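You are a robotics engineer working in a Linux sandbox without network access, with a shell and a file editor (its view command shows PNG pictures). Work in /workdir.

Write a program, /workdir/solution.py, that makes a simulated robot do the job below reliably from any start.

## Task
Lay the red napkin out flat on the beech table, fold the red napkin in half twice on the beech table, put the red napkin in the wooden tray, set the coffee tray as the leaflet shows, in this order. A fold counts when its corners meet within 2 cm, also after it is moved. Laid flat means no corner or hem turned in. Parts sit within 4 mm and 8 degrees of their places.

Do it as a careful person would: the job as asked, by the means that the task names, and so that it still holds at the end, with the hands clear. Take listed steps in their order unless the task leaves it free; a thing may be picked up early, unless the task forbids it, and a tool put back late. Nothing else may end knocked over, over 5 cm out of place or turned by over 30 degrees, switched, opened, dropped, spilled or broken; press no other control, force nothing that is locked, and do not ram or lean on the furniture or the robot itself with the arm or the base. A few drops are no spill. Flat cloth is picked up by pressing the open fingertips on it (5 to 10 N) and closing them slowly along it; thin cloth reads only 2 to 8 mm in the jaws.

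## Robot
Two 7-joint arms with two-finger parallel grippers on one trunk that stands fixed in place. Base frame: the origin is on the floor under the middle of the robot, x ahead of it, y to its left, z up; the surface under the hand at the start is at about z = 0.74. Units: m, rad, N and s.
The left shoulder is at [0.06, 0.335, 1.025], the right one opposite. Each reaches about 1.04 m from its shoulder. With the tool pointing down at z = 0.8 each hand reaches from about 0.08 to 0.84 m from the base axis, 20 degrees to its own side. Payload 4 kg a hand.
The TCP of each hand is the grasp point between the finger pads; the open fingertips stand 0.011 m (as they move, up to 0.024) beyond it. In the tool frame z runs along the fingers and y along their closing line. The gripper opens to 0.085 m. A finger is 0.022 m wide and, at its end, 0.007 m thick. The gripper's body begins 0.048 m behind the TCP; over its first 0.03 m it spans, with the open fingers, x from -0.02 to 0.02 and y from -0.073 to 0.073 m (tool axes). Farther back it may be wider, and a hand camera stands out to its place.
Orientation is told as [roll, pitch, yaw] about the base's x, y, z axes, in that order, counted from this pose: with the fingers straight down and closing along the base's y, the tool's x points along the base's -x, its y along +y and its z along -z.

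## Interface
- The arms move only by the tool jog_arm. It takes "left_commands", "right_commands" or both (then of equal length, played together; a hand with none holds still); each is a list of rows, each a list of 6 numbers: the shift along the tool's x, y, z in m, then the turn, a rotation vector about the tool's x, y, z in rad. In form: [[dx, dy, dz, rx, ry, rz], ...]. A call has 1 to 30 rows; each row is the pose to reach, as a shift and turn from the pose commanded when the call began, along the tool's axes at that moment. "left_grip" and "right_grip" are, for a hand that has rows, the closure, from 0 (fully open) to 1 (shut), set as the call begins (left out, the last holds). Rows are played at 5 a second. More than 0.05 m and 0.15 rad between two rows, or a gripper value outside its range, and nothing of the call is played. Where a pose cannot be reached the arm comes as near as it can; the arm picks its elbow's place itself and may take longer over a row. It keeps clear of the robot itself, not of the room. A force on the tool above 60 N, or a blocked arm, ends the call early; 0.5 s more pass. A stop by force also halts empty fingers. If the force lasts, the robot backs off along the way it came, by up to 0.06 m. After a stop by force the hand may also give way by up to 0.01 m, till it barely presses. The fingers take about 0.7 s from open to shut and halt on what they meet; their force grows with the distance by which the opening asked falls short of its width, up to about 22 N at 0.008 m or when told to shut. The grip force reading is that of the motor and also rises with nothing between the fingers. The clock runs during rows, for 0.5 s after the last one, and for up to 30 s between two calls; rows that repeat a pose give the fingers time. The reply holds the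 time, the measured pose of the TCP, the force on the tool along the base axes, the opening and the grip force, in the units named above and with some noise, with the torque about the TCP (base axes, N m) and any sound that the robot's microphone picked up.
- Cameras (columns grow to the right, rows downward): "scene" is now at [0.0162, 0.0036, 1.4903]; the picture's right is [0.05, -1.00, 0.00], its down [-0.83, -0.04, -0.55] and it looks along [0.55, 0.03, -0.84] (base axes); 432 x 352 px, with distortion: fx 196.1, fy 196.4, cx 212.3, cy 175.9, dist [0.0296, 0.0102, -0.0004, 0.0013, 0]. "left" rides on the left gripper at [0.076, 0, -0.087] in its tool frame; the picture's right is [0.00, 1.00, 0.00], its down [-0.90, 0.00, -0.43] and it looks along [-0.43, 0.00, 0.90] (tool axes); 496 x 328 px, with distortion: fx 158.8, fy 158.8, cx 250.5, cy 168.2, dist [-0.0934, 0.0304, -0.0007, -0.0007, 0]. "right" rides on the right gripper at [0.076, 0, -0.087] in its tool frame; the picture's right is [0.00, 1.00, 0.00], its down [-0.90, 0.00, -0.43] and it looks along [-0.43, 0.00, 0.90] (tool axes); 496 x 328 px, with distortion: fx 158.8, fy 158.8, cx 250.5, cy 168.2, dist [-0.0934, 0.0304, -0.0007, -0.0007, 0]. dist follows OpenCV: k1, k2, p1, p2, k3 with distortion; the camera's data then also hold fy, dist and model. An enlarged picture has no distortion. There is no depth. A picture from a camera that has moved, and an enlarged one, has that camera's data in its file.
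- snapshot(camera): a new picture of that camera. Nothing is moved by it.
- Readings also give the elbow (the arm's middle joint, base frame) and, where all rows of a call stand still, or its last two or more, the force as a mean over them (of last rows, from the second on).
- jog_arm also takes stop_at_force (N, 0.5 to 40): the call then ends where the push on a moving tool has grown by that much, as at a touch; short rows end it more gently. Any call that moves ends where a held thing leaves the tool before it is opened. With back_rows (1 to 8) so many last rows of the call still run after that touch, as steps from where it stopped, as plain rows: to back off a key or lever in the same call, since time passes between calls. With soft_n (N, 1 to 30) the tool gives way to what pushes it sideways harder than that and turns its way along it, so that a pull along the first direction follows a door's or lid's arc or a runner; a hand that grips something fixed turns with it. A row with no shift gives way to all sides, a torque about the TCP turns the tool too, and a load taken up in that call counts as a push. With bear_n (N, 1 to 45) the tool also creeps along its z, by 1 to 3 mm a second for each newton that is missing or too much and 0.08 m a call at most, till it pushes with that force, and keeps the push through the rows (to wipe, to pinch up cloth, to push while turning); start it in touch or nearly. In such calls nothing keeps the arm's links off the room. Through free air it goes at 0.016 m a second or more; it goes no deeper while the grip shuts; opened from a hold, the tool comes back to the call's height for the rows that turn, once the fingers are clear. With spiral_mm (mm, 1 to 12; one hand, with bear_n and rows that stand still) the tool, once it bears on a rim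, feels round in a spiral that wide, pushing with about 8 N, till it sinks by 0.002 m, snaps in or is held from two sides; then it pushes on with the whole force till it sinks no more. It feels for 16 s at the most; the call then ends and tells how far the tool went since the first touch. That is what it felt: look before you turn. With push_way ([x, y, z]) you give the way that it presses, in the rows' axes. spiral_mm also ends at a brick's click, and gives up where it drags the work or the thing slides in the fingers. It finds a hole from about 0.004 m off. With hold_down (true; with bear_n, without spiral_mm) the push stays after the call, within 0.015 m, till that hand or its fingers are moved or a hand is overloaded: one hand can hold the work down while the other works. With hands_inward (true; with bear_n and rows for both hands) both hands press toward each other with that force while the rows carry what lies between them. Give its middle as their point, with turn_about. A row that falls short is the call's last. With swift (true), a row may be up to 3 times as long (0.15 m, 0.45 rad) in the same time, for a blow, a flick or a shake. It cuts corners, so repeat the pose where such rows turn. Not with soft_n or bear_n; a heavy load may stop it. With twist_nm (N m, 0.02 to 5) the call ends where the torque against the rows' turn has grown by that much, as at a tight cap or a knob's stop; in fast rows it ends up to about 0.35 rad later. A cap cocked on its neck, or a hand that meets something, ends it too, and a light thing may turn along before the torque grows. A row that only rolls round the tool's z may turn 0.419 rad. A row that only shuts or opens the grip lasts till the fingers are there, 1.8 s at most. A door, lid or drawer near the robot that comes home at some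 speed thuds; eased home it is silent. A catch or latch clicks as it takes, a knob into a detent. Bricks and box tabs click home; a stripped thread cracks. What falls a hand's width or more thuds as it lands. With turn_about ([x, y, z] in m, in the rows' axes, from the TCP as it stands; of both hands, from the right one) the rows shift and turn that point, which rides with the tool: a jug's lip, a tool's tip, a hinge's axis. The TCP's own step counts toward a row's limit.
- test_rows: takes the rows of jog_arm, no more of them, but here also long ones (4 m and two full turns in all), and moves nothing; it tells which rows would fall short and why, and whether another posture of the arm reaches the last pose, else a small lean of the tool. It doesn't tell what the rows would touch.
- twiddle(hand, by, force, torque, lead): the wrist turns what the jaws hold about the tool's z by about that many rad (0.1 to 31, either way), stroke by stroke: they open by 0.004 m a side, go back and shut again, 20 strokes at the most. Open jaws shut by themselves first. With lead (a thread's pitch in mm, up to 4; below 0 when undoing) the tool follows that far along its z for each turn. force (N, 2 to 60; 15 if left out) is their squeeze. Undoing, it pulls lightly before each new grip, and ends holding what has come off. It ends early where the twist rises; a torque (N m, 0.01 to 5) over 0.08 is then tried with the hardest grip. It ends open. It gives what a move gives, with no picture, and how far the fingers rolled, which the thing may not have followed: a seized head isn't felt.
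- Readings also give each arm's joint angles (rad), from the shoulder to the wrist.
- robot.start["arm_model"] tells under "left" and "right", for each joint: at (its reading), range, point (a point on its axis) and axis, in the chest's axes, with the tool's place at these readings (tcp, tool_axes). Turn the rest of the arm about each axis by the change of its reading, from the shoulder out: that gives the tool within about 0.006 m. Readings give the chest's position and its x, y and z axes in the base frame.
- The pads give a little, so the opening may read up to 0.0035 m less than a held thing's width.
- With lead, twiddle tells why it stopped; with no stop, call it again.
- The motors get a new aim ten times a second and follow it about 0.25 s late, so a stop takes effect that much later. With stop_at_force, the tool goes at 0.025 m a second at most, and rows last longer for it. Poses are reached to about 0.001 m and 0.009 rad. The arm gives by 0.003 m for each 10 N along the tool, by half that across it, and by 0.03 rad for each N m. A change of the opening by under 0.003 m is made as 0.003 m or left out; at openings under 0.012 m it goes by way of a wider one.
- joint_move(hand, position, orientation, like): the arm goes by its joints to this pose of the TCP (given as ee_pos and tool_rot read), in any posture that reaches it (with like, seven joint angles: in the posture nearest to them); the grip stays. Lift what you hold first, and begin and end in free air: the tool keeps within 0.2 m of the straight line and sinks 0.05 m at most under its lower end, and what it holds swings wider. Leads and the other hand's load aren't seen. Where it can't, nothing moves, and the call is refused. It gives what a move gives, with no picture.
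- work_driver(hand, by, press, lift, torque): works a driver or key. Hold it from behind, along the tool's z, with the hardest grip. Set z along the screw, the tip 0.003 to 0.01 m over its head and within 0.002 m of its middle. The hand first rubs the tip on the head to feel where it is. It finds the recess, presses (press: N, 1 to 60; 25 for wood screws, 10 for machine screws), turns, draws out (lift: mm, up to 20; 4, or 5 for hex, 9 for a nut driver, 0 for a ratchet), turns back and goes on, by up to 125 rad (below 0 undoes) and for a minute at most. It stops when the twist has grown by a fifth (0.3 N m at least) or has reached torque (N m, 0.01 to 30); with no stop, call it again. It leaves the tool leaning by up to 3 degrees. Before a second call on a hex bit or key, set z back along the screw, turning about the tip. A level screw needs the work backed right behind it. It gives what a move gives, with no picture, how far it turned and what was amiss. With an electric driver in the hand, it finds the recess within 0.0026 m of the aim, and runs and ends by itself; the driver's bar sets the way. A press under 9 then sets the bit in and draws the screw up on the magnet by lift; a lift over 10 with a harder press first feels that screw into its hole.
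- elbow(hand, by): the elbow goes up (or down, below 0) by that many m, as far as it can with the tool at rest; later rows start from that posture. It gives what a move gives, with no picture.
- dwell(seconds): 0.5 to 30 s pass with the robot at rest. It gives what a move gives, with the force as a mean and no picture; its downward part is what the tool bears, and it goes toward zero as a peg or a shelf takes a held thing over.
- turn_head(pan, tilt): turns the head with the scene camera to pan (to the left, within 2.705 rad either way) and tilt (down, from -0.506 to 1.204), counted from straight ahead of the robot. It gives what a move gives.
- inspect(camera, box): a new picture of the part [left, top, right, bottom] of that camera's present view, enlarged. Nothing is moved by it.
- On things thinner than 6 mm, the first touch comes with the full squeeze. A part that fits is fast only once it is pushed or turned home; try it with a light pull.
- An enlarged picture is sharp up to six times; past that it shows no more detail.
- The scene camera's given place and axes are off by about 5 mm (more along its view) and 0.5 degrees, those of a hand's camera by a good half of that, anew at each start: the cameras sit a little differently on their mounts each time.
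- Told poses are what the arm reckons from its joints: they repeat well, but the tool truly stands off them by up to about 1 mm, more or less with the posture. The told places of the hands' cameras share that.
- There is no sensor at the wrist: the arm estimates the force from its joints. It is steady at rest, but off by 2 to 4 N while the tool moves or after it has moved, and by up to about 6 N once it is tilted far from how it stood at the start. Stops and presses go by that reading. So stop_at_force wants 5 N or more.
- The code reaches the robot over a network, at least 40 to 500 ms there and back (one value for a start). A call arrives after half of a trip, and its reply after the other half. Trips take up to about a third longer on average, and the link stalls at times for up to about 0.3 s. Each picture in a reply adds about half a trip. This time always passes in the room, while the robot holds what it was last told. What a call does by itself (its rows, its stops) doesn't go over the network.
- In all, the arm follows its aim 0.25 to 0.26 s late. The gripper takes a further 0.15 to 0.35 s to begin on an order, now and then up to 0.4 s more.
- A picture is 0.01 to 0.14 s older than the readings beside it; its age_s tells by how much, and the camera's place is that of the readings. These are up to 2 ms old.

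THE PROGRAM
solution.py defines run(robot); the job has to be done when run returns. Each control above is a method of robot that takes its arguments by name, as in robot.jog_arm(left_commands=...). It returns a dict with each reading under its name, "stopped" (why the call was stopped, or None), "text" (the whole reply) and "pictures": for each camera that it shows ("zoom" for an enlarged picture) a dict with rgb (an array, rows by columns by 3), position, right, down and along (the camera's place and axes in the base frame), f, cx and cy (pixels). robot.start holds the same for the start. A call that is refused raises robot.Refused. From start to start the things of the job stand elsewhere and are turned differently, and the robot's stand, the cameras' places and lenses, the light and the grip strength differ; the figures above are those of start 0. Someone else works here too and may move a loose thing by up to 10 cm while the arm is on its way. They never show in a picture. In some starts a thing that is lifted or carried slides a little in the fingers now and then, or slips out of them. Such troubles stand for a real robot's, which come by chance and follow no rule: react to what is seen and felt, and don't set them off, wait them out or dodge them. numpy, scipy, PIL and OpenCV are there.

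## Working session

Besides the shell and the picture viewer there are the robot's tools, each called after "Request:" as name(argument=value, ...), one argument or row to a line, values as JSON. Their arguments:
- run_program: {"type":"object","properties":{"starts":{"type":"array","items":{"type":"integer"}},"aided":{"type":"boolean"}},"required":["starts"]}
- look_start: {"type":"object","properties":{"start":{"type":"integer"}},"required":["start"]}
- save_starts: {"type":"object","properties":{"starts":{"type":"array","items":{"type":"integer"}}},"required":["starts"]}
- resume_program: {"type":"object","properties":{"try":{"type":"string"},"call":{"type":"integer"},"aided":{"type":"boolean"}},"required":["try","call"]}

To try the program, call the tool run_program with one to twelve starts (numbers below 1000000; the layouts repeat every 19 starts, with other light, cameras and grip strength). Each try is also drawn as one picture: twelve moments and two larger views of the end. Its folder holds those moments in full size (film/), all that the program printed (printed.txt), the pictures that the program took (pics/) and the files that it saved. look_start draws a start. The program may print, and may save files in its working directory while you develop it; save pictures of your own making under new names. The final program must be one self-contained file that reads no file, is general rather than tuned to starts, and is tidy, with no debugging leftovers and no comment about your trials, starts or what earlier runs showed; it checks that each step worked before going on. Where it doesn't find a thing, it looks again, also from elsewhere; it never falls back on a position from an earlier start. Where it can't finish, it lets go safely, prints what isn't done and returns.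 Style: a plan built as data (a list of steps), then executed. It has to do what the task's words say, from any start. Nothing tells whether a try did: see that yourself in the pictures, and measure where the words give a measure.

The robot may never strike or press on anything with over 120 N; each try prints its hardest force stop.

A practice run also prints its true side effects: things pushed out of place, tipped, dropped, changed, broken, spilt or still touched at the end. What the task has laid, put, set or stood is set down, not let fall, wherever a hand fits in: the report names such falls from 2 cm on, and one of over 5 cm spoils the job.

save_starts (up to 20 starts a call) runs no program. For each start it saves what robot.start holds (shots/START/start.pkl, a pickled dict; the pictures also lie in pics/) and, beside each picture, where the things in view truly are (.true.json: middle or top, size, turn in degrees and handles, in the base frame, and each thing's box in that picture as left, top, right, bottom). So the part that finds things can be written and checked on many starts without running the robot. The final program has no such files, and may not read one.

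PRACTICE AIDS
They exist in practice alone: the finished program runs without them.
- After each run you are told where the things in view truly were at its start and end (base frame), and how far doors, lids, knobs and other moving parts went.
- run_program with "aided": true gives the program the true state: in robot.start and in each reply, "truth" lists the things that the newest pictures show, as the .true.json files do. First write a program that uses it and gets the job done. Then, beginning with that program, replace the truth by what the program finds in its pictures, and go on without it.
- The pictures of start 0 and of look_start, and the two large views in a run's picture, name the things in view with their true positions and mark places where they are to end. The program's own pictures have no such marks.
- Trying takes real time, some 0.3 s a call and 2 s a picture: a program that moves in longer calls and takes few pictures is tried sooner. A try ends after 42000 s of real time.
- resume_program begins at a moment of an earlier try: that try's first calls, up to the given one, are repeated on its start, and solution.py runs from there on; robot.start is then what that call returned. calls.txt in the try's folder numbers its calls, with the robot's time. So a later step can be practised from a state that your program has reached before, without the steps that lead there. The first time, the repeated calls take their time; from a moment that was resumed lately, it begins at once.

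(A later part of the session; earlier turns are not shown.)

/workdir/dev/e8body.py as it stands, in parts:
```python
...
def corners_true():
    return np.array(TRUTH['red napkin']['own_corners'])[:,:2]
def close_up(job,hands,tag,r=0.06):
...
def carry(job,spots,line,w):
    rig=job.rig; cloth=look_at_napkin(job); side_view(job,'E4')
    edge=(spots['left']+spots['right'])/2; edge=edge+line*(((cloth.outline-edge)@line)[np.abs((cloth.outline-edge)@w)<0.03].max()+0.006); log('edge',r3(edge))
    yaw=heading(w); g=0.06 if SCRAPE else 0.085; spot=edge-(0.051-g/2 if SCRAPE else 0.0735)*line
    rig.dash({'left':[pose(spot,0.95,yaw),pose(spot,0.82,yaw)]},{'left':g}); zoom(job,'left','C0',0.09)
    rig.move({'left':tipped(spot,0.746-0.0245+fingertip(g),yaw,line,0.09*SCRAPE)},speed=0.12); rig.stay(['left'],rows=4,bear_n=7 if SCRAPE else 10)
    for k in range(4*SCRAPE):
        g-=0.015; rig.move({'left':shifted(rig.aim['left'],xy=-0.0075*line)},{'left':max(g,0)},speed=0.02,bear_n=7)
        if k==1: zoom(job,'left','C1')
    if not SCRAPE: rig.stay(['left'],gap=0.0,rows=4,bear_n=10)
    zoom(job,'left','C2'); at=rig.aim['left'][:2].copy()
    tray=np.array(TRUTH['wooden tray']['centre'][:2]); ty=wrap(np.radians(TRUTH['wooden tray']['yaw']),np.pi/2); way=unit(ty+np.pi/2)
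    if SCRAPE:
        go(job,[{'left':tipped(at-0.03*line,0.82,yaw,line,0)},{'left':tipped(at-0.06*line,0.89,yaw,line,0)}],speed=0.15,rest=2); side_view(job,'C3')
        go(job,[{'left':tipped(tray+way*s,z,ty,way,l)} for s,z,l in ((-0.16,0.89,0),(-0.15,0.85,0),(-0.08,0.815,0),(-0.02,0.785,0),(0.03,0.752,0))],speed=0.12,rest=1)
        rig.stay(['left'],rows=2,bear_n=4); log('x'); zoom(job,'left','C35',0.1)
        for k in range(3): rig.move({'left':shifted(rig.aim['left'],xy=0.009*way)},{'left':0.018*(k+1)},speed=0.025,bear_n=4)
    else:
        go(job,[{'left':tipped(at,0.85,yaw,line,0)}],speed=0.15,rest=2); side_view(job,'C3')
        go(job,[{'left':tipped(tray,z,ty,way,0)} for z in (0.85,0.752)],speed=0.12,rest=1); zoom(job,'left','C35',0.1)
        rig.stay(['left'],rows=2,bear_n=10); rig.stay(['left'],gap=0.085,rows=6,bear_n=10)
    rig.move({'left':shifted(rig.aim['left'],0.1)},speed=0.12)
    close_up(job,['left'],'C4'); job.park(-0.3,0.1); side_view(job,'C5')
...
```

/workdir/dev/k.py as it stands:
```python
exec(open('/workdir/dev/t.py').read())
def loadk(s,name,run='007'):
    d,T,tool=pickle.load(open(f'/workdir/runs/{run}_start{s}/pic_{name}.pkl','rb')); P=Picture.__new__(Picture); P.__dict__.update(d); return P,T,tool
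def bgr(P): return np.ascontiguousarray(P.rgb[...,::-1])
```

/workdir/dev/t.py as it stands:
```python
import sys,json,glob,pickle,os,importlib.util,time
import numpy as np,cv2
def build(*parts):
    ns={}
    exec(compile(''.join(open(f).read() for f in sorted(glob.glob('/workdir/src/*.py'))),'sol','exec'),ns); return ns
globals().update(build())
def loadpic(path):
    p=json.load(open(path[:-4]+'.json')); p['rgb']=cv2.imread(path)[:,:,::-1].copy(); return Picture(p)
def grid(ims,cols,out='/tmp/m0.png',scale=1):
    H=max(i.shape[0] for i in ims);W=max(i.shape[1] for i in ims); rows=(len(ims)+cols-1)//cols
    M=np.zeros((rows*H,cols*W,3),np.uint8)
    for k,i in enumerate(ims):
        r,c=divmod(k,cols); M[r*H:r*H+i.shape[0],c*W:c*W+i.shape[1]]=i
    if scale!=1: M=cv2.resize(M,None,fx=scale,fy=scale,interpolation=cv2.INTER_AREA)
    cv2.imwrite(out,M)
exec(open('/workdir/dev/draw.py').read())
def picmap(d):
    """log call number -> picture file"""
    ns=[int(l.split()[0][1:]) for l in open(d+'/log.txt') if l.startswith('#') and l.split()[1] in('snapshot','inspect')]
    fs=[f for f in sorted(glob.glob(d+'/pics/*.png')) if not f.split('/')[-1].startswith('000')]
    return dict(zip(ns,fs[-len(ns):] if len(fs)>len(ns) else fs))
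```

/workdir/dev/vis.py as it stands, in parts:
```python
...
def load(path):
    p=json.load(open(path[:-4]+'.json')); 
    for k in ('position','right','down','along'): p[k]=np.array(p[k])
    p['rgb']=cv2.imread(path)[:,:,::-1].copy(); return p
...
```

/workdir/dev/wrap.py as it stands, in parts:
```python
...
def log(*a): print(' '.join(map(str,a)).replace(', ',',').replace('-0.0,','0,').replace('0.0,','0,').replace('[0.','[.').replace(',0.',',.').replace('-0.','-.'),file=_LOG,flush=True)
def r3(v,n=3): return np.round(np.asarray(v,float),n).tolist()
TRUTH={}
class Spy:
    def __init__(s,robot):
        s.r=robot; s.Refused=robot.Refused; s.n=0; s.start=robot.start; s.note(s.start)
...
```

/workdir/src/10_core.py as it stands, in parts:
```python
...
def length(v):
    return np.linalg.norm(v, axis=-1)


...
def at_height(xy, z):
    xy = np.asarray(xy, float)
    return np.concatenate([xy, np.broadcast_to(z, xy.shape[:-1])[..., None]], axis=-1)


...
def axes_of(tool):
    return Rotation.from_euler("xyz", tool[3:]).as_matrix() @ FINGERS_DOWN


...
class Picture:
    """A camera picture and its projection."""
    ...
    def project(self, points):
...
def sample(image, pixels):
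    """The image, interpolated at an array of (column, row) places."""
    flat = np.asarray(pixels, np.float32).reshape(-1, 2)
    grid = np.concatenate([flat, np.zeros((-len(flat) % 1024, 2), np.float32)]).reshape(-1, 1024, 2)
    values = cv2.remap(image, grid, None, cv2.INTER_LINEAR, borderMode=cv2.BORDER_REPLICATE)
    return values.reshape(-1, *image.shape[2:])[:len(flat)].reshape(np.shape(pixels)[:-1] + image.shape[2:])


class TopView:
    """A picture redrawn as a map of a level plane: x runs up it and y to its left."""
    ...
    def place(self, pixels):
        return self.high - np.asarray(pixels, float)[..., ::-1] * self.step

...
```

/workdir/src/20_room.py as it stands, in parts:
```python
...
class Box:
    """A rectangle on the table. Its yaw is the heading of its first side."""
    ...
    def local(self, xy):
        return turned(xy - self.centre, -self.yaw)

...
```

View /tmp/m1.png

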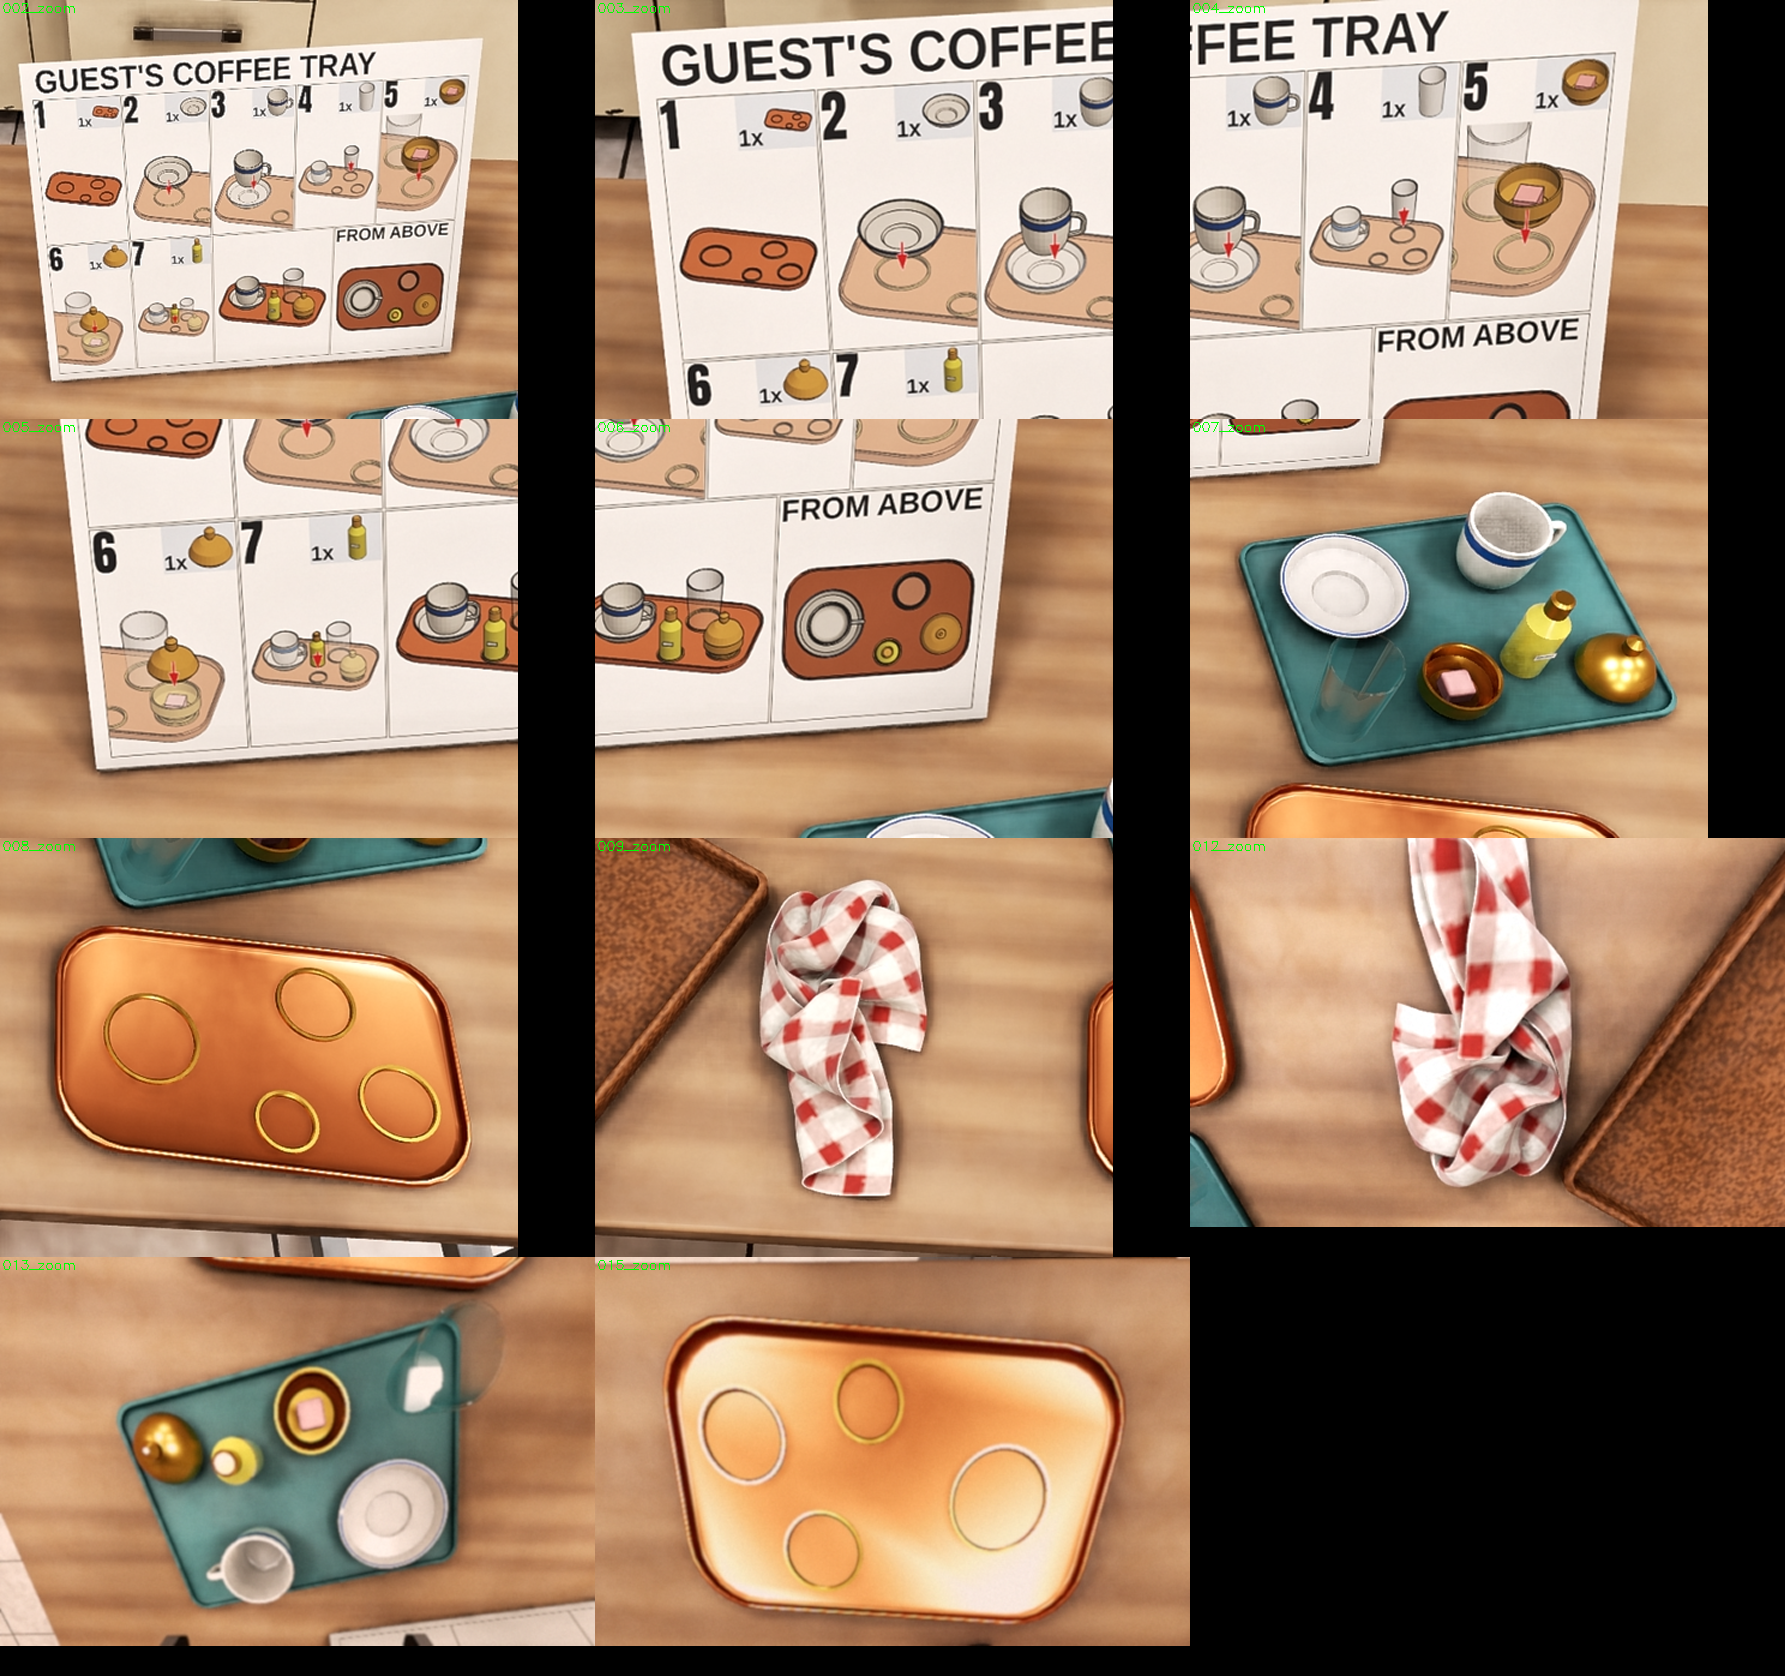

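```bash
cd /workdir && python3 - <<'EOF'
exec(open('/workdir/dev/k.py').read())
N=['coffee saucer','guest cup','small water tumbler','brass sweet dish','domed dish lid','lemon cologne bottle']
for s in range(19):
    T={t['name']:t for t in json.load(open(f'shots/{s}/pics/000_scene.true.json'))['things']}
    K=T['crockery tray']; C=T['copper coffee tray']; B=Box(K['centre'][:2],np.radians(K['yaw']),(1,1))
    print(s,'K',K['centre'][:2],K['yaw'],'C',C['centre'][:2],C['yaw'],'|',' '.join('%s(%d,%d,%d,t%s)'%(n.split()[-1][:3],*np.round(1000*B.local(np.array(T[n]['centre'][:2]))),T[n]['yaw']-K['yaw'],T[n].get('tilt')) if n in T else '-' for n in N))
j=json.load(open('shots/0/pics/000_scene.true.json')); print(j.keys()); print({k:v for k,v in j.items() if k!='things'})
EOF
```

```text
0 K [0.52, -0.305] -78.0 C [0.305, -0.269] -94.0 | sau(-72,36,0,t0) cup(58,46,0,t0) tum(-101,-59,0,t0) dis(-19,-55,0,t0) lid(101,-56,0,t0) bot(41,-36,0,t0)
1 K [0.52, -0.305] -78.0 C [0.305, -0.273] -94.0 | sau(-72,36,0,t0) cup(58,46,0,t0) tum(-102,-59,0,t0) dis(-19,-55,0,t0) lid(100,-56,0,t0) bot(41,-36,0,t0)
2 K [0.52, -0.405] -78.0 C [0.302, -0.441] -90.0 | sau(-72,36,0,t0) cup(58,46,0,t0) tum(-101,-59,0,t0) dis(-19,-55,0,t0) lid(101,-56,0,t0) bot(41,-36,0,t0)
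3 K [0.57, -0.355] -78.0 C [0.359, -0.357] -88.0 | sau(-72,36,0,t0) cup(87,80,69,t0) tum(-101,-59,0,t0) dis(-19,-55,0,t0) lid(101,-56,0,t0) bot(41,-36,0,t0)
4 K [0.52, -0.405] -78.0 C [0.308, -0.382] -89.0 | sau(-72,36,0,t0) cup(83,50,172,t0) tum(-102,-59,0,t0) dis(-19,-55,0,t0) lid(100,-56,0,t0) bot(41,-36,0,t0)
5 K [0.52, -0.455] -78.0 C [0.32, -0.45] -90.0 | sau(-72,36,0,t0) cup(155,54,101,t0) tum(-102,-59,0,t0) dis(-19,-55,0,t0) lid(47,61,98,t0) bot(41,-36,0,t0)
6 K [0.52, -0.355] -78.0 C [0.306, -0.285] -86.0 | sau(-72,36,0,t0) cup(58,46,0,t0) tum(-101,-59,0,t0) dis(-19,-55,0,t0) lid(101,-56,0,t0) bot(41,-36,0,t0)
7 K [0.52, -0.305] -78.0 C [0.302, -0.292] -92.0 | sau(-72,36,0,t0) cup(45,78,64,t0) tum(-101,-59,0,t0) dis(-19,-55,0,t0) lid(101,-56,0,t0) bot(41,-36,0,t0)
8 K [0.52, -0.405] -78.0 C [0.292, -0.434] -90.0 | sau(-72,36,0,t0) cup(89,85,115,t11) tum(-101,-59,0,t0) dis(-19,-55,0,t0) lid(101,-56,0,t0) bot(41,-36,0,t0)
9 K [0.52, -0.305] -78.0 C [0.307, -0.33] -87.0 | sau(-72,36,0,t0) cup(71,170,65,t0) tum(-101,-59,0,t0) dis(-19,-55,0,t0) lid(101,-56,0,t0) bot(41,-36,0,t0)
10 K [0.52, -0.405] -78.0 C [0.301, -0.406] -90.0 | sau(-72,36,0,t0) cup(74,58,191,t0) tum(-101,-59,0,t0) dis(-19,-55,0,t0) lid(101,-56,0,t0) bot(41,-36,0,t0)
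11 K [0.52, -0.305] -78.0 C [0.302, -0.274] -89.0 | sau(-72,36,0,t0) cup(67,77,114,t0) tum(-101,-59,0,t0) dis(-19,-55,0,t0) lid(101,-56,0,t0) bot(41,-36,0,t0)
12 K [0.52, -0.305] -78.0 C [0.312, -0.288] -91.0 | sau(-72,36,0,t0) cup(111,54,4,t0) tum(-101,-59,0,t0) dis(-19,-55,0,t0) lid(101,-56,0,t0) bot(41,-36,0,t0)
13 K [0.57, -0.355] -78.0 C [0.359, -0.357] -89.0 | sau(-72,36,0,t0) cup(58,46,0,t0) tum(-102,-59,0,t0) dis(-19,-55,0,t0) lid(100,-56,0,t0) bot(41,-36,0,t0)
14 K [0.526, -0.402] -75.0 C [0.303, -0.367] -84.0 | sau(-72,37,0,t0) cup(62,79,58,t0) tum(-101,-59,0,t0) dis(-19,-55,0,t0) lid(100,-56,0,t0) bot(41,-36,0,t0)
15 K [0.52, -0.305] -78.0 C [0.31, -0.3] -90.0 | sau(-72,36,0,t0) cup(58,46,0,t0) tum(-101,-59,0,t0) dis(-19,-55,0,t0) lid(101,-56,0,t0) bot(41,-36,0,t0)
16 K [0.57, -0.355] -78.0 C [0.342, -0.355] -91.0 | sau(-111,17,170,t7) cup(58,46,0,t0) tum(-101,-59,0,t0) dis(-19,-55,0,t0) lid(100,-56,0,t0) bot(41,-36,0,t0)
17 K [0.57, -0.355] -78.0 C [0.356, -0.328] -91.0 | sau(-72,36,0,t0) cup(72,79,58,t0) tum(-101,-59,0,t0) dis(-19,-55,0,t0) lid(101,-56,0,t0) bot(41,-36,0,t0)
18 K [0.57, -0.305] -78.0 C [0.35, -0.285] -92.0 | sau(-72,36,0,t0) cup(58,46,0,t0) tum(-101,-59,0,t0) dis(-19,-55,0,t0) lid(101,-56,0,t0) bot(41,-36,0,t0)
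dict_keys(['time_s', 'things'])
{'time_s': 0.0}
```

View /workdir/start0/pics/000_scene.png

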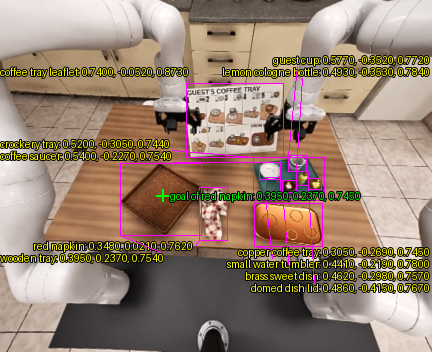

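```bash
cd /workdir && cat >> dev/k.py <<'EOF'
STARTS=[0,1,2,3,5,8,9,10,11,15,16,18]
def frame_view(P,B,z,half,step):
    a=np.arange(-half[0],half[0],step); b=np.arange(half[1],-half[1],-step)
    L=np.stack(np.meshgrid(a,b),-1); return np.ascontiguousarray(sample(P.rgb,P.project(at_height(B.place(L),z)))[...,::-1])
EOF
python3 - <<'EOF'
exec(open('/workdir/dev/k.py').read())
ims=[]
for s in STARTS[::2]+[3]:
    for n in ('T0z','T1z','T2z'):
        P,T,tool=loadk(s,n); C=T['copper coffee tray']; B=Box(C['centre'][:2],np.radians(C['yaw']),(1,1))
        ims.append(frame_view(P,B,0.744,(0.135,0.08),0.0006))
grid(ims,3)
EOF
```

```text
(no output)
```

View /tmp/m0.png

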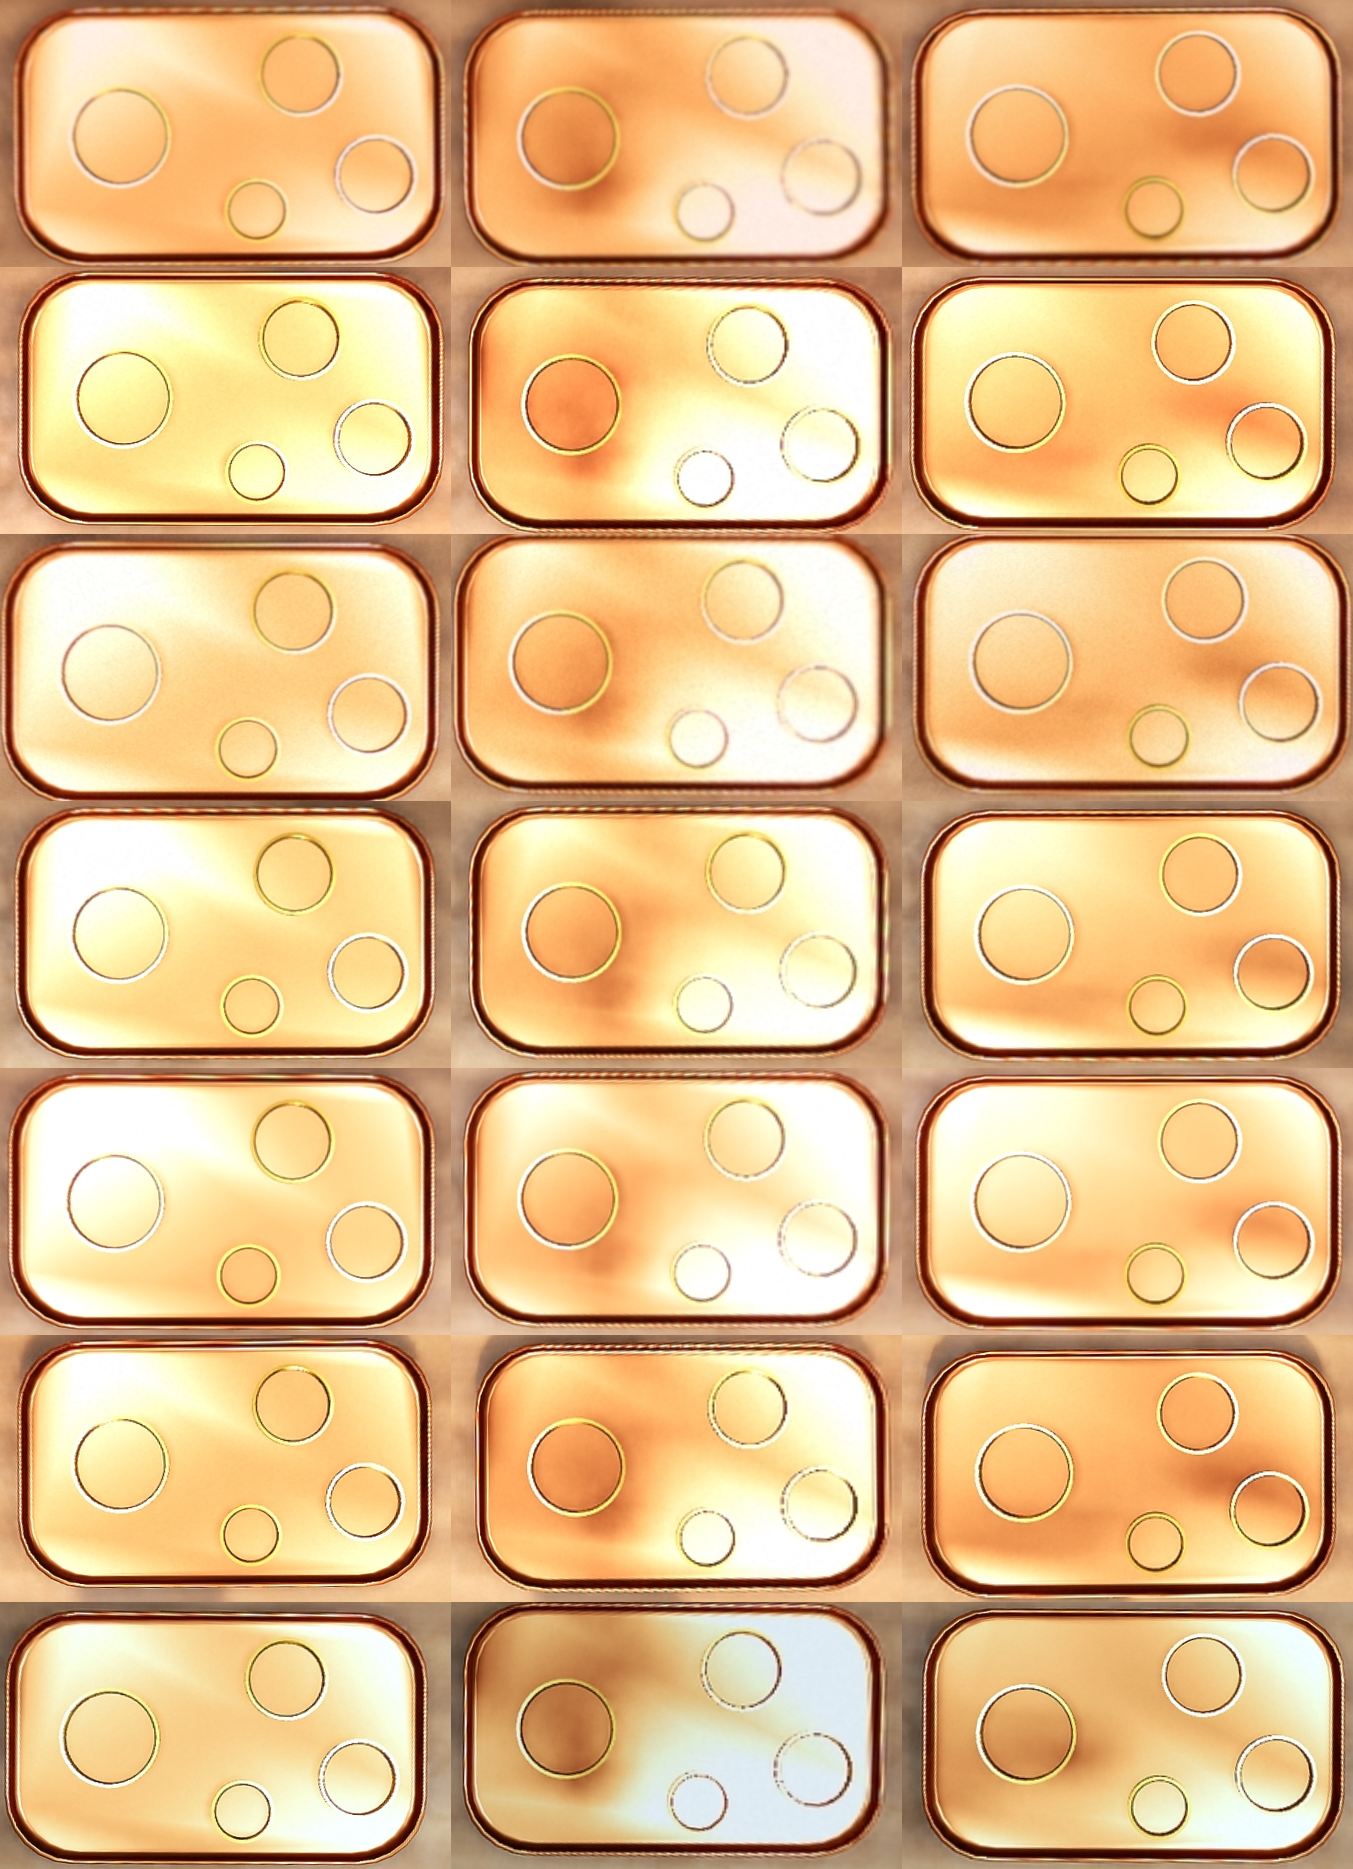

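```bash
cd /workdir && python3 - <<'EOF'
exec(open('/workdir/dev/k.py').read())
N=['coffee saucer','guest cup','small water tumbler','brass sweet dish','domed dish lid','lemon cologne bottle','copper coffee tray','crockery tray','wooden tray','red napkin']
for s in STARTS:
    T0={t['name']:t for t in json.load(open(f'shots/{s}/pics/000_scene.true.json'))['things']}
    for n in ['T0','T1','T2','K0','K1','saucer','tumbler','dish','bottle','cup','lid','side']:
        P,T,tool=loadk(s,n)
        for k in N:
            if k in T and k in T0 and length(np.subtract(T[k]['centre'],T0[k]['centre']))>0.004: print(s,n,tool[:3].round(3),k,T0[k]['centre'],T[k]['centre'],T0[k].get('yaw'),T[k].get('yaw'),T[k].get('tilt'))
        T0.update(T)
EOF
cat runs/007_start8/printed.txt | head -30; grep -v snapshot runs/007_start8/log.txt | cut -c1-170 | head -24; cat runs/005_start*/printed.txt | grep -i "moved\|someone\|slip" | head
```

```text
8 tumbler [ 0.44  -0.319  0.88 ] small water tumbler [0.441, -0.319, 0.78] [0.462, -0.34, 0.78] -78.0 -77.0 0
START 1798636185.302267
#1 join 0 {'hand': 'right', 'position': [0.45, -0.27, 1.05], 'orientation': [0.0, 0.0, 0.0]} t 15.5  R [0.451, -0.27, 1.05] [-0.0, -0.0, -0.0] F[1.0, -3.0, -3.0] gap 0.08
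#2 turn  {'pan': 0.0, 'tilt': 1.0} t 16.6 
#3 jog_ 5 {'swift': True} t 18.5  L [0.42, 0.4, 1.081] [-0.0, 0.0, 1.57] F[0.0, 0.0, -0.0] gap 0.0851 R [0.42, -0.45, 1.08] [-0.01, 0.0, -1.56] F[1.0, 0.0, -0.0] gap 0.08
#5 jog_ 2 {'swift': True} t 20.3  L [0.448, 0.312, 1.06] [0.0, 0.0, 1.57] F[2.0, 0.0, 1.0] gap 0.0851
#8 jog_ 2 {'swift': True} t 21.6  L [0.42, 0.35, 1.05] [-0.0, 0.0, 1.57] F[1.0, -0.0, -0.0] gap 0.0851
#9 jog_ 5 {'swift': True} t 23.5  R [0.348, -0.433, 0.92] [0.0, 0.0, 0.0] F[-0.0, 1.0, -2.0] gap 0.0851
#11 inspect right
#12 jog_ 5 {'swift': True} t 25.4  R [0.288, -0.474, 0.92] [-0.0, 0.0, -1.57] F[1.0, 2.0, -2.0] gap 0.0851
#14 inspect right
#15 jog_ 5 {'swift': True} t 27.8  R [0.248, -0.433, 0.92] [-0.0, -0.0, -3.14] F[1.0, -1.0, -2.0] gap 0.0851
#17 inspect right
#18 jog_ 4 {'swift': True} t 29.9  R [0.48, -0.405, 0.98] [-0.0, -0.0, -3.14] F[1.0, 0.0, -3.0] gap 0.0851
#20 inspect right
#21 jog_ 7 {'swift': True} t 33.1  R [0.55, -0.405, 0.98] [0.0, 0.0, -0.39] F[0.0, 0.0, -2.0] gap 0.0851
#22 jog_ 2 {'swift': True} t 34.3  R [0.56, -0.405, 0.98] [0.0, 0.0, 0.0] F[-0.0, 0.0, -2.0] gap 0.0851
#24 inspect right
#25 jog_ 3 {'swift': True} t 35.6  R [0.539, -0.326, 0.88] [0.0, 0.0, 0.0] F[-1.0, 0.0, -2.0] gap 0.0851
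#27 inspect right
#28 jog_ 2 {'swift': True} t 37.0  R [0.44, -0.319, 0.88] [0.0, 0.0, 0.0] F[1.0, -1.0, -3.0] gap 0.0851
#30 inspect right
#31 jog_ 2 {'swift': True} t 39.0  R [0.462, -0.397, 0.88] [0.0, 0.0, 0.0] F[1.0, 0.0, -1.0] gap 0.0851
#33 inspect right
#34 jog_ 2 {'swift': True} t 40.1  R [0.493, -0.452, 0.88] [0.01, 0.0, 0.0] F[0.0, 2.0, -1.0] gap 0.0851
```

```bash
cd /workdir && cat > dev/cal.py <<'EOF'
exec(open('/workdir/dev/k.py').read())
R0={'saucer':((-0.062,0.0),0.0288),'tumbler':((0.043,0.036),0.0235),'dish':((0.0876,-0.024),0.0232),'bottle':((0.0175,-0.045),0.0172)}
def ring_centre(P,xy,r,z=0.745,reach=0.012,step=0.0005):
    v=TopView(P,xy-r-reach-0.004,xy+r+reach+0.004,step,z)
    im=np.log(v.rgb+30); d=im-cv2.GaussianBlur(im,(0,0),0.0012/step); e=np.sqrt(cv2.GaussianBlur((d*d).sum(2),(0,0),1.0))
    e=e/(e+0.03)
    n=int((r+0.004)/step); rr=length(np.moveaxis(np.mgrid[-n:n+1,-n:n+1],0,-1))*step-r
    k=np.exp(-(rr/0.0012)**2); k2=np.exp(-(rr/0.0028)**2); k=k/k.sum()-k2/k2.sum()
    resp=cv2.matchTemplate(e.astype(np.float32),k.astype(np.float32),cv2.TM_CCORR)
    resp=cv2.resize(resp,None,fx=4,fy=4,interpolation=cv2.INTER_CUBIC)
    _,sc,_,px=cv2.minMaxLoc(resp); return v.place((np.array(px)+0.5)/4-0.5+n),sc
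def corrected(P,tool,e):
    Q=Picture.__new__(Picture); Q.__dict__.update(P.__dict__); F=axes_of(tool)
    Q.position=P.position+F@e[:3]; Q.axes=P.axes@Rotation.from_rotvec(F@e[3:]).as_matrix().T; return Q
if __name__=='__main__':
    D=[]
    for s in STARTS:
        obs=[]
        for n in ('T0z','T1z','T2z'):
            P,T,tool=loadk(s,n); C=T['copper coffee tray']; B=Box(C['centre'][:2],np.radians(C['yaw']),(1,1))
            f=[ring_centre(P,B.place(c),r) for c,r in R0.values()]
            obs.append((P,tool,P.project(at_height([a for a,b in f],0.745)),[round(b,2) for a,b in f]))
        D.append((s,B,obs))
    L0=np.array([c for c,r in R0.values()])
    def res(x):
        L=x[:8].reshape(4,2); z=x[8]; out=[]
        for i,(s,B,obs) in enumerate(D):
            y=x[9+9*i:18+9*i]; BB=Box(B.centre+y[:2],B.yaw+y[2],(1,1))
            for P,tool,px,_ in obs: out.append(((corrected(P,tool,y[3:]).project(at_height(BB.place(L),z))-px)/0.4).ravel())
            out.append(y/[0.0007,0.0007,0.005,0.003,0.003,0.003,0.005,0.005,0.005])
        return np.concatenate(out)
    x0=np.r_[L0.ravel(),0.745,np.zeros(9*len(D))]
    o=least_squares(res,x0,x_scale=1e-3); x=o.x
    print('rings',np.round(x[:8].reshape(4,2)*1000,1),x[8]); rs=o.fun.reshape(len(D),-1)
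    cal={}
    for i,(s,B,obs) in enumerate(D):
        y=x[9+9*i:18+9*i]; cal[s]=y; print(s,np.round(y[:2]*1000,1),round(np.degrees(y[2]),2),np.round(y[3:6]*1000,1),np.round(np.degrees(y[6:]),2),'rms px',round(0.4*rs[i,:24].std(),2),[o_[3] for o_ in obs])
    pickle.dump(cal,open('/workdir/dev/cal.pkl','wb'))
EOF
python3 dev/cal.py
```

```text
rings [[-64.2  -1.1]
 [ 41.8  36. ]
 [ 86.3 -22.7]
 [ 16.4 -43.7]] 0.7433499680844042
0 [-0.6 -0.9] -0.02 [-0.1  0.2  3.6] [-0.3  -0.29 -0.11] rms px 0.93 [[0.07, 0.08, 0.07, 0.08], [0.06, 0.07, 0.06, 0.08], [0.06, 0.06, 0.06, 0.07]]
1 [ 1. -1.] 0.02 [-0.8  0.9 -0.1] [ 0.28 -0.05 -0.37] rms px 1.0 [[0.07, 0.08, 0.07, 0.09], [0.06, 0.07, 0.06, 0.07], [0.07, 0.06, 0.07, 0.07]]
2 [ 0.1 -0.4] 0.19 [1.7 4.7 0.4] [ 0.42 -0.3  -0.28] rms px 1.49 [[0.08, 0.08, 0.08, 0.1], [0.07, 0.08, 0.07, 0.09], [0.07, 0.07, 0.08, 0.09]]
3 [-0.3  1.7] -0.08 [-1.2 -2.6  0.8] [ 0.18 -0.08 -0.49] rms px 1.2 [[0.08, 0.08, 0.09, 0.1], [0.08, 0.09, 0.09, 0.09], [0.08, 0.08, 0.08, 0.09]]
5 [1.1 0.1] -0.45 [-2.1 -4.8  9.6] [-0.46 -0.57 -0.43] rms px 0.92 [[0.08, 0.09, 0.07, 0.09], [0.06, 0.07, 0.06, 0.08], [0.06, 0.07, 0.06, 0.07]]
8 [-1.8  0.1] -0.12 [ 2.2  3.6 -3.9] [ 0.22 -0.07  0.09] rms px 1.3 [[0.08, 0.08, 0.08, 0.09], [0.07, 0.07, 0.07, 0.1], [0.07, 0.07, 0.08, 0.09]]
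9 [-0.1 -1.4] 0.26 [ 3.1 -0.1 -4. ] [ 0.39 -0.54 -0.11] rms px 1.35 [[0.08, 0.07, 0.07, 0.09], [0.07, 0.07, 0.07, 0.09], [0.07, 0.07, 0.08, 0.09]]
10 [0.4 0.6] -0.17 [ 0.6  2.8 -2.1] [ 0.15  0.15 -0.13] rms px 1.34 [[0.07, 0.08, 0.08, 0.09], [0.07, 0.07, 0.07, 0.09], [0.07, 0.07, 0.08, 0.09]]
11 [-0.3  0. ] -0.12 [-0.  -1.3 -1.3] [ 0.12 -0.04 -0.62] rms px 1.51 [[0.09, 0.08, 0.07, 0.09], [0.07, 0.08, 0.07, 0.09], [0.08, 0.08, 0.07, 0.09]]
15 [-0.   0.3] 0.01 [-2.1  1.2 -1.8] [ 0.33  0.22 -0.39] rms px 1.47 [[0.08, 0.08, 0.07, 0.09], [0.07, 0.08, 0.08, 0.09], [0.08, 0.08, 0.07, 0.09]]
16 [-0.3 -0. ] -0.04 [ 4.1 -0.5 -4.9] [-0.02 -0.22  0.13] rms px 1.39 [[0.08, 0.08, 0.08, 0.09], [0.07, 0.08, 0.08, 0.09], [0.07, 0.08, 0.09, 0.09]]
18 [0.8 0.8] 0.51 [-0.7  5.1  0.5] [ 1.03 -0.06  0.24] rms px 1.35 [[0.07, 0.08, 0.07, 0.09], [0.06, 0.07, 0.06, 0.09], [0.07, 0.07, 0.07, 0.08]]
```

```bash
cd /workdir && python3 - <<'EOF'
exec(open('/workdir/dev/k.py').read())
ims=[]
for s in (0,2,9,15):
    for n in ('T0z','T2z'):
        P,T,tool=loadk(s,n); C=T['copper coffee tray']; B=Box(C['centre'][:2],np.radians(C['yaw']),(1,1))
        B2=Box(B.place((0.087,-0.024)),B.yaw,(1,1))
        ims.append(frame_view(P,B2,0.745,(0.04,0.04),0.0002)); print(s,n,B.local(P.position[:2]).round(3),P.position[2].round(3),P.focal)
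grid(ims,4)
EOF
```

```text
0 T0z [-0.003 -0.008] 1.006 [294.3 294.3]
0 T2z [-0.006  0.045] 1.006 [313.7 313.7]
2 T0z [-0.011 -0.012] 1.007 [315.6 315.6]
2 T2z [-0.011  0.041] 1.006 [330.2 330.2]
9 T0z [ 0.003 -0.017] 1.006 [314.3 314.3]
9 T2z [0.006 0.035] 1.007 [328.8 328.8]
15 T0z [ 0.003 -0.017] 1.006 [315.6 315.6]
15 T2z [0.004 0.035] 1.006 [328.8 328.8]
```

View /tmp/m0.png

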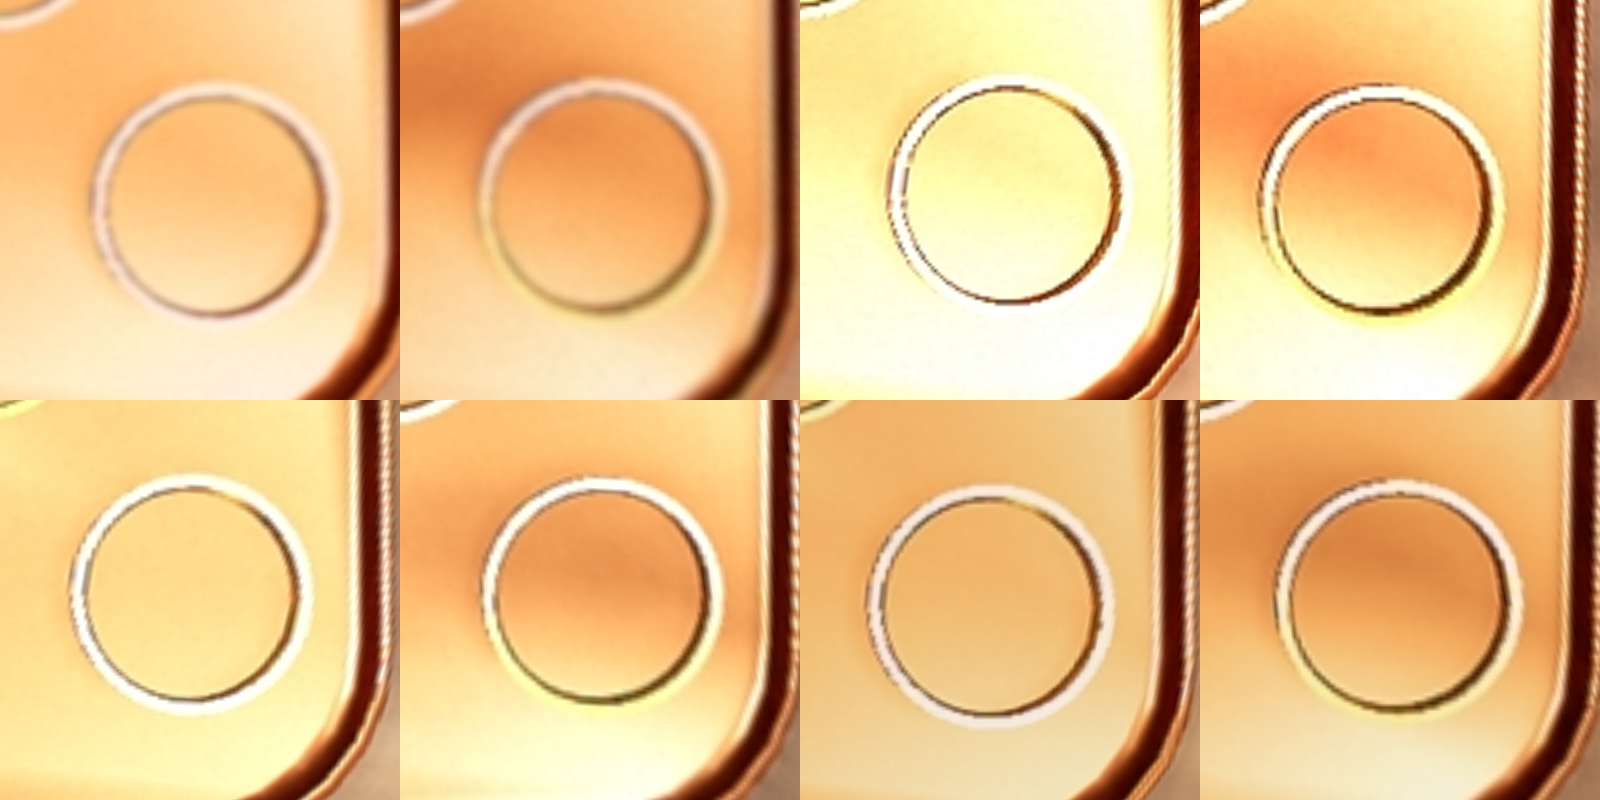

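```bash
cd /workdir && python3 - <<'EOF'
import re
s=open('dev/cal.py').read()
s=s.replace("0.0288)","0.0272)").replace("0.0235)","0.0222)").replace("0.0232)","0.0215)").replace("0.0172)","0.0158)")
a=s.index("    im=np.log"); b=s.index("    n=int(")
s=s[:a]+"""    im=np.log(v.rgb[...,:2].sum(2)); e=np.maximum(cv2.morphologyEx(im,cv2.MORPH_BLACKHAT,np.ones((9,9),np.uint8)),0)
    e=e/(e+0.05)
"""+s[b:]
s=s.replace("np.exp(-(rr/0.0012)**2)","np.exp(-(rr/0.0008)**2)").replace("np.exp(-(rr/0.0028)**2)","np.exp(-(rr/0.002)**2)")
s+="""
    for k,(c,r) in R0.items():
        P,T,tool=loadk(9,'T0z'); C=T['copper coffee tray']; B=Box(C['centre'][:2],np.radians(C['yaw']),(1,1))
        print(k,[(round(r+d,4),round(ring_centre(P,B.place(c),r+d)[1],2)) for d in np.arange(-0.0012,0.0013,0.0004)])
"""
open('dev/cal.py','w').write(s)
EOF
python3 dev/cal.py
```

```text
rings [[-64.6   0.2]
 [ 42.1  36.3]
 [ 86.3 -24.3]
 [ 15.7 -44. ]] 0.7435159338765335
0 [-0.9 -0.9] 0.16 [-1.3  1.4  4.4] [-0.01  0.09  0.2 ] rms px 0.18 [[0.2, 0.19, 0.22, 0.17], [0.2, 0.14, 0.1, 0.11], [0.21, 0.23, 0.19, 0.14]]
1 [ 0.7 -0.7] -0.12 [-0.1 -0.4  0.7] [ 0.08  0.04 -0.1 ] rms px 0.12 [[0.24, 0.23, 0.22, 0.22], [0.22, 0.17, 0.11, 0.15], [0.23, 0.24, 0.16, 0.18]]
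2 [ 0.1 -0.4] -0.04 [0.9 2.1 0.2] [-0.15  0.09 -0.05] rms px 0.22 [[0.3, 0.26, 0.26, 0.23], [0.31, 0.22, 0.15, 0.21], [0.31, 0.31, 0.25, 0.22]]
3 [-0.6  0.6] -0.07 [-1.1 -3.4 -1.4] [ 0.23  0.   -0.13] rms px 0.13 [[0.31, 0.3, 0.25, 0.26], [0.3, 0.25, 0.17, 0.23], [0.3, 0.32, 0.25, 0.23]]
5 [ 0.6 -0.1] -0.02 [-4.5 -1.9  7.4] [ 0.17  0.09 -0.03] rms px 0.2 [[0.15, 0.17, 0.23, 0.1], [0.19, 0.15, 0.11, 0.09], [0.17, 0.19, 0.21, 0.11]]
8 [-1.   0.1] -0.09 [ 3.7  2.6 -4.1] [ 0.   -0.32  0.04] rms px 0.39 [[0.21, 0.21, 0.16, 0.29], [0.14, 0.2, 0.11, 0.23], [0.22, 0.23, 0.12, 0.26]]
9 [ 0.4 -0.9] 0.05 [ 0.6 -0.9 -1.9] [ 0.04 -0.02  0.14] rms px 0.16 [[0.27, 0.21, 0.21, 0.28], [0.24, 0.21, 0.14, 0.22], [0.27, 0.29, 0.17, 0.25]]
10 [0.2 0.5] -0.08 [ 2.3  1.8 -2.5] [-0.07  0.01 -0.05] rms px 0.12 [[0.26, 0.23, 0.19, 0.27], [0.24, 0.2, 0.13, 0.23], [0.25, 0.27, 0.19, 0.25]]
11 [-0.   0.4] 0.05 [-0.5 -1.   1.1] [0.1  0.07 0.01] rms px 0.13 [[0.27, 0.24, 0.29, 0.24], [0.29, 0.22, 0.15, 0.19], [0.28, 0.31, 0.26, 0.21]]
15 [0.  0.9] -0.13 [-0.8  0.1  2.5] [ 0.2   0.02 -0.19] rms px 0.24 [[0.26, 0.23, 0.29, 0.19], [0.28, 0.22, 0.17, 0.19], [0.28, 0.29, 0.28, 0.2]]
16 [ 0.1 -0.2] 0.17 [ 5.3 -2.7 -7. ] [-0.47 -0.38  0.23] rms px 0.65 [[0.18, 0.2, 0.1, 0.31], [0.1, 0.19, 0.13, 0.24], [0.15, 0.16, 0.12, 0.25]]
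18 [0.5 0.7] 0.14 [-0.2  0.1  0.4] [0.01 0.   0.18] rms px 0.16 [[0.25, 0.21, 0.24, 0.24], [0.25, 0.19, 0.11, 0.17], [0.27, 0.29, 0.2, 0.21]]
saucer [(np.float64(0.026), 0.12), (np.float64(0.0264), 0.22), (np.float64(0.0268), 0.28), (np.float64(0.0272), 0.27), (np.float64(0.0276), 0.2), (np.float64(0.028), 0.1), (np.float64(0.0284), 0.11)]
tumbler [(np.float64(0.021), 0.08), (np.float64(0.0214), 0.17), (np.float64(0.0218), 0.22), (np.float64(0.0222), 0.21), (np.float64(0.0226), 0.2), (np.float64(0.023), 0.19), (np.float64(0.0234), 0.15)]
dish [(np.float64(0.0203), 0.21), (np.float64(0.0207), 0.28), (np.float64(0.0211), 0.28), (np.float64(0.0215), 0.21), (np.float64(0.0219), 0.1), (np.float64(0.0223), 0.11), (np.float64(0.0227), 0.11)]
bottle [(np.float64(0.0146), 0.08), (np.float64(0.015), 0.09), (np.float64(0.0154), 0.18), (np.float64(0.0158), 0.28), (np.float64(0.0162), 0.31), (np.float64(0.0166), 0.23), (np.float64(0.017), 0.09)]
```

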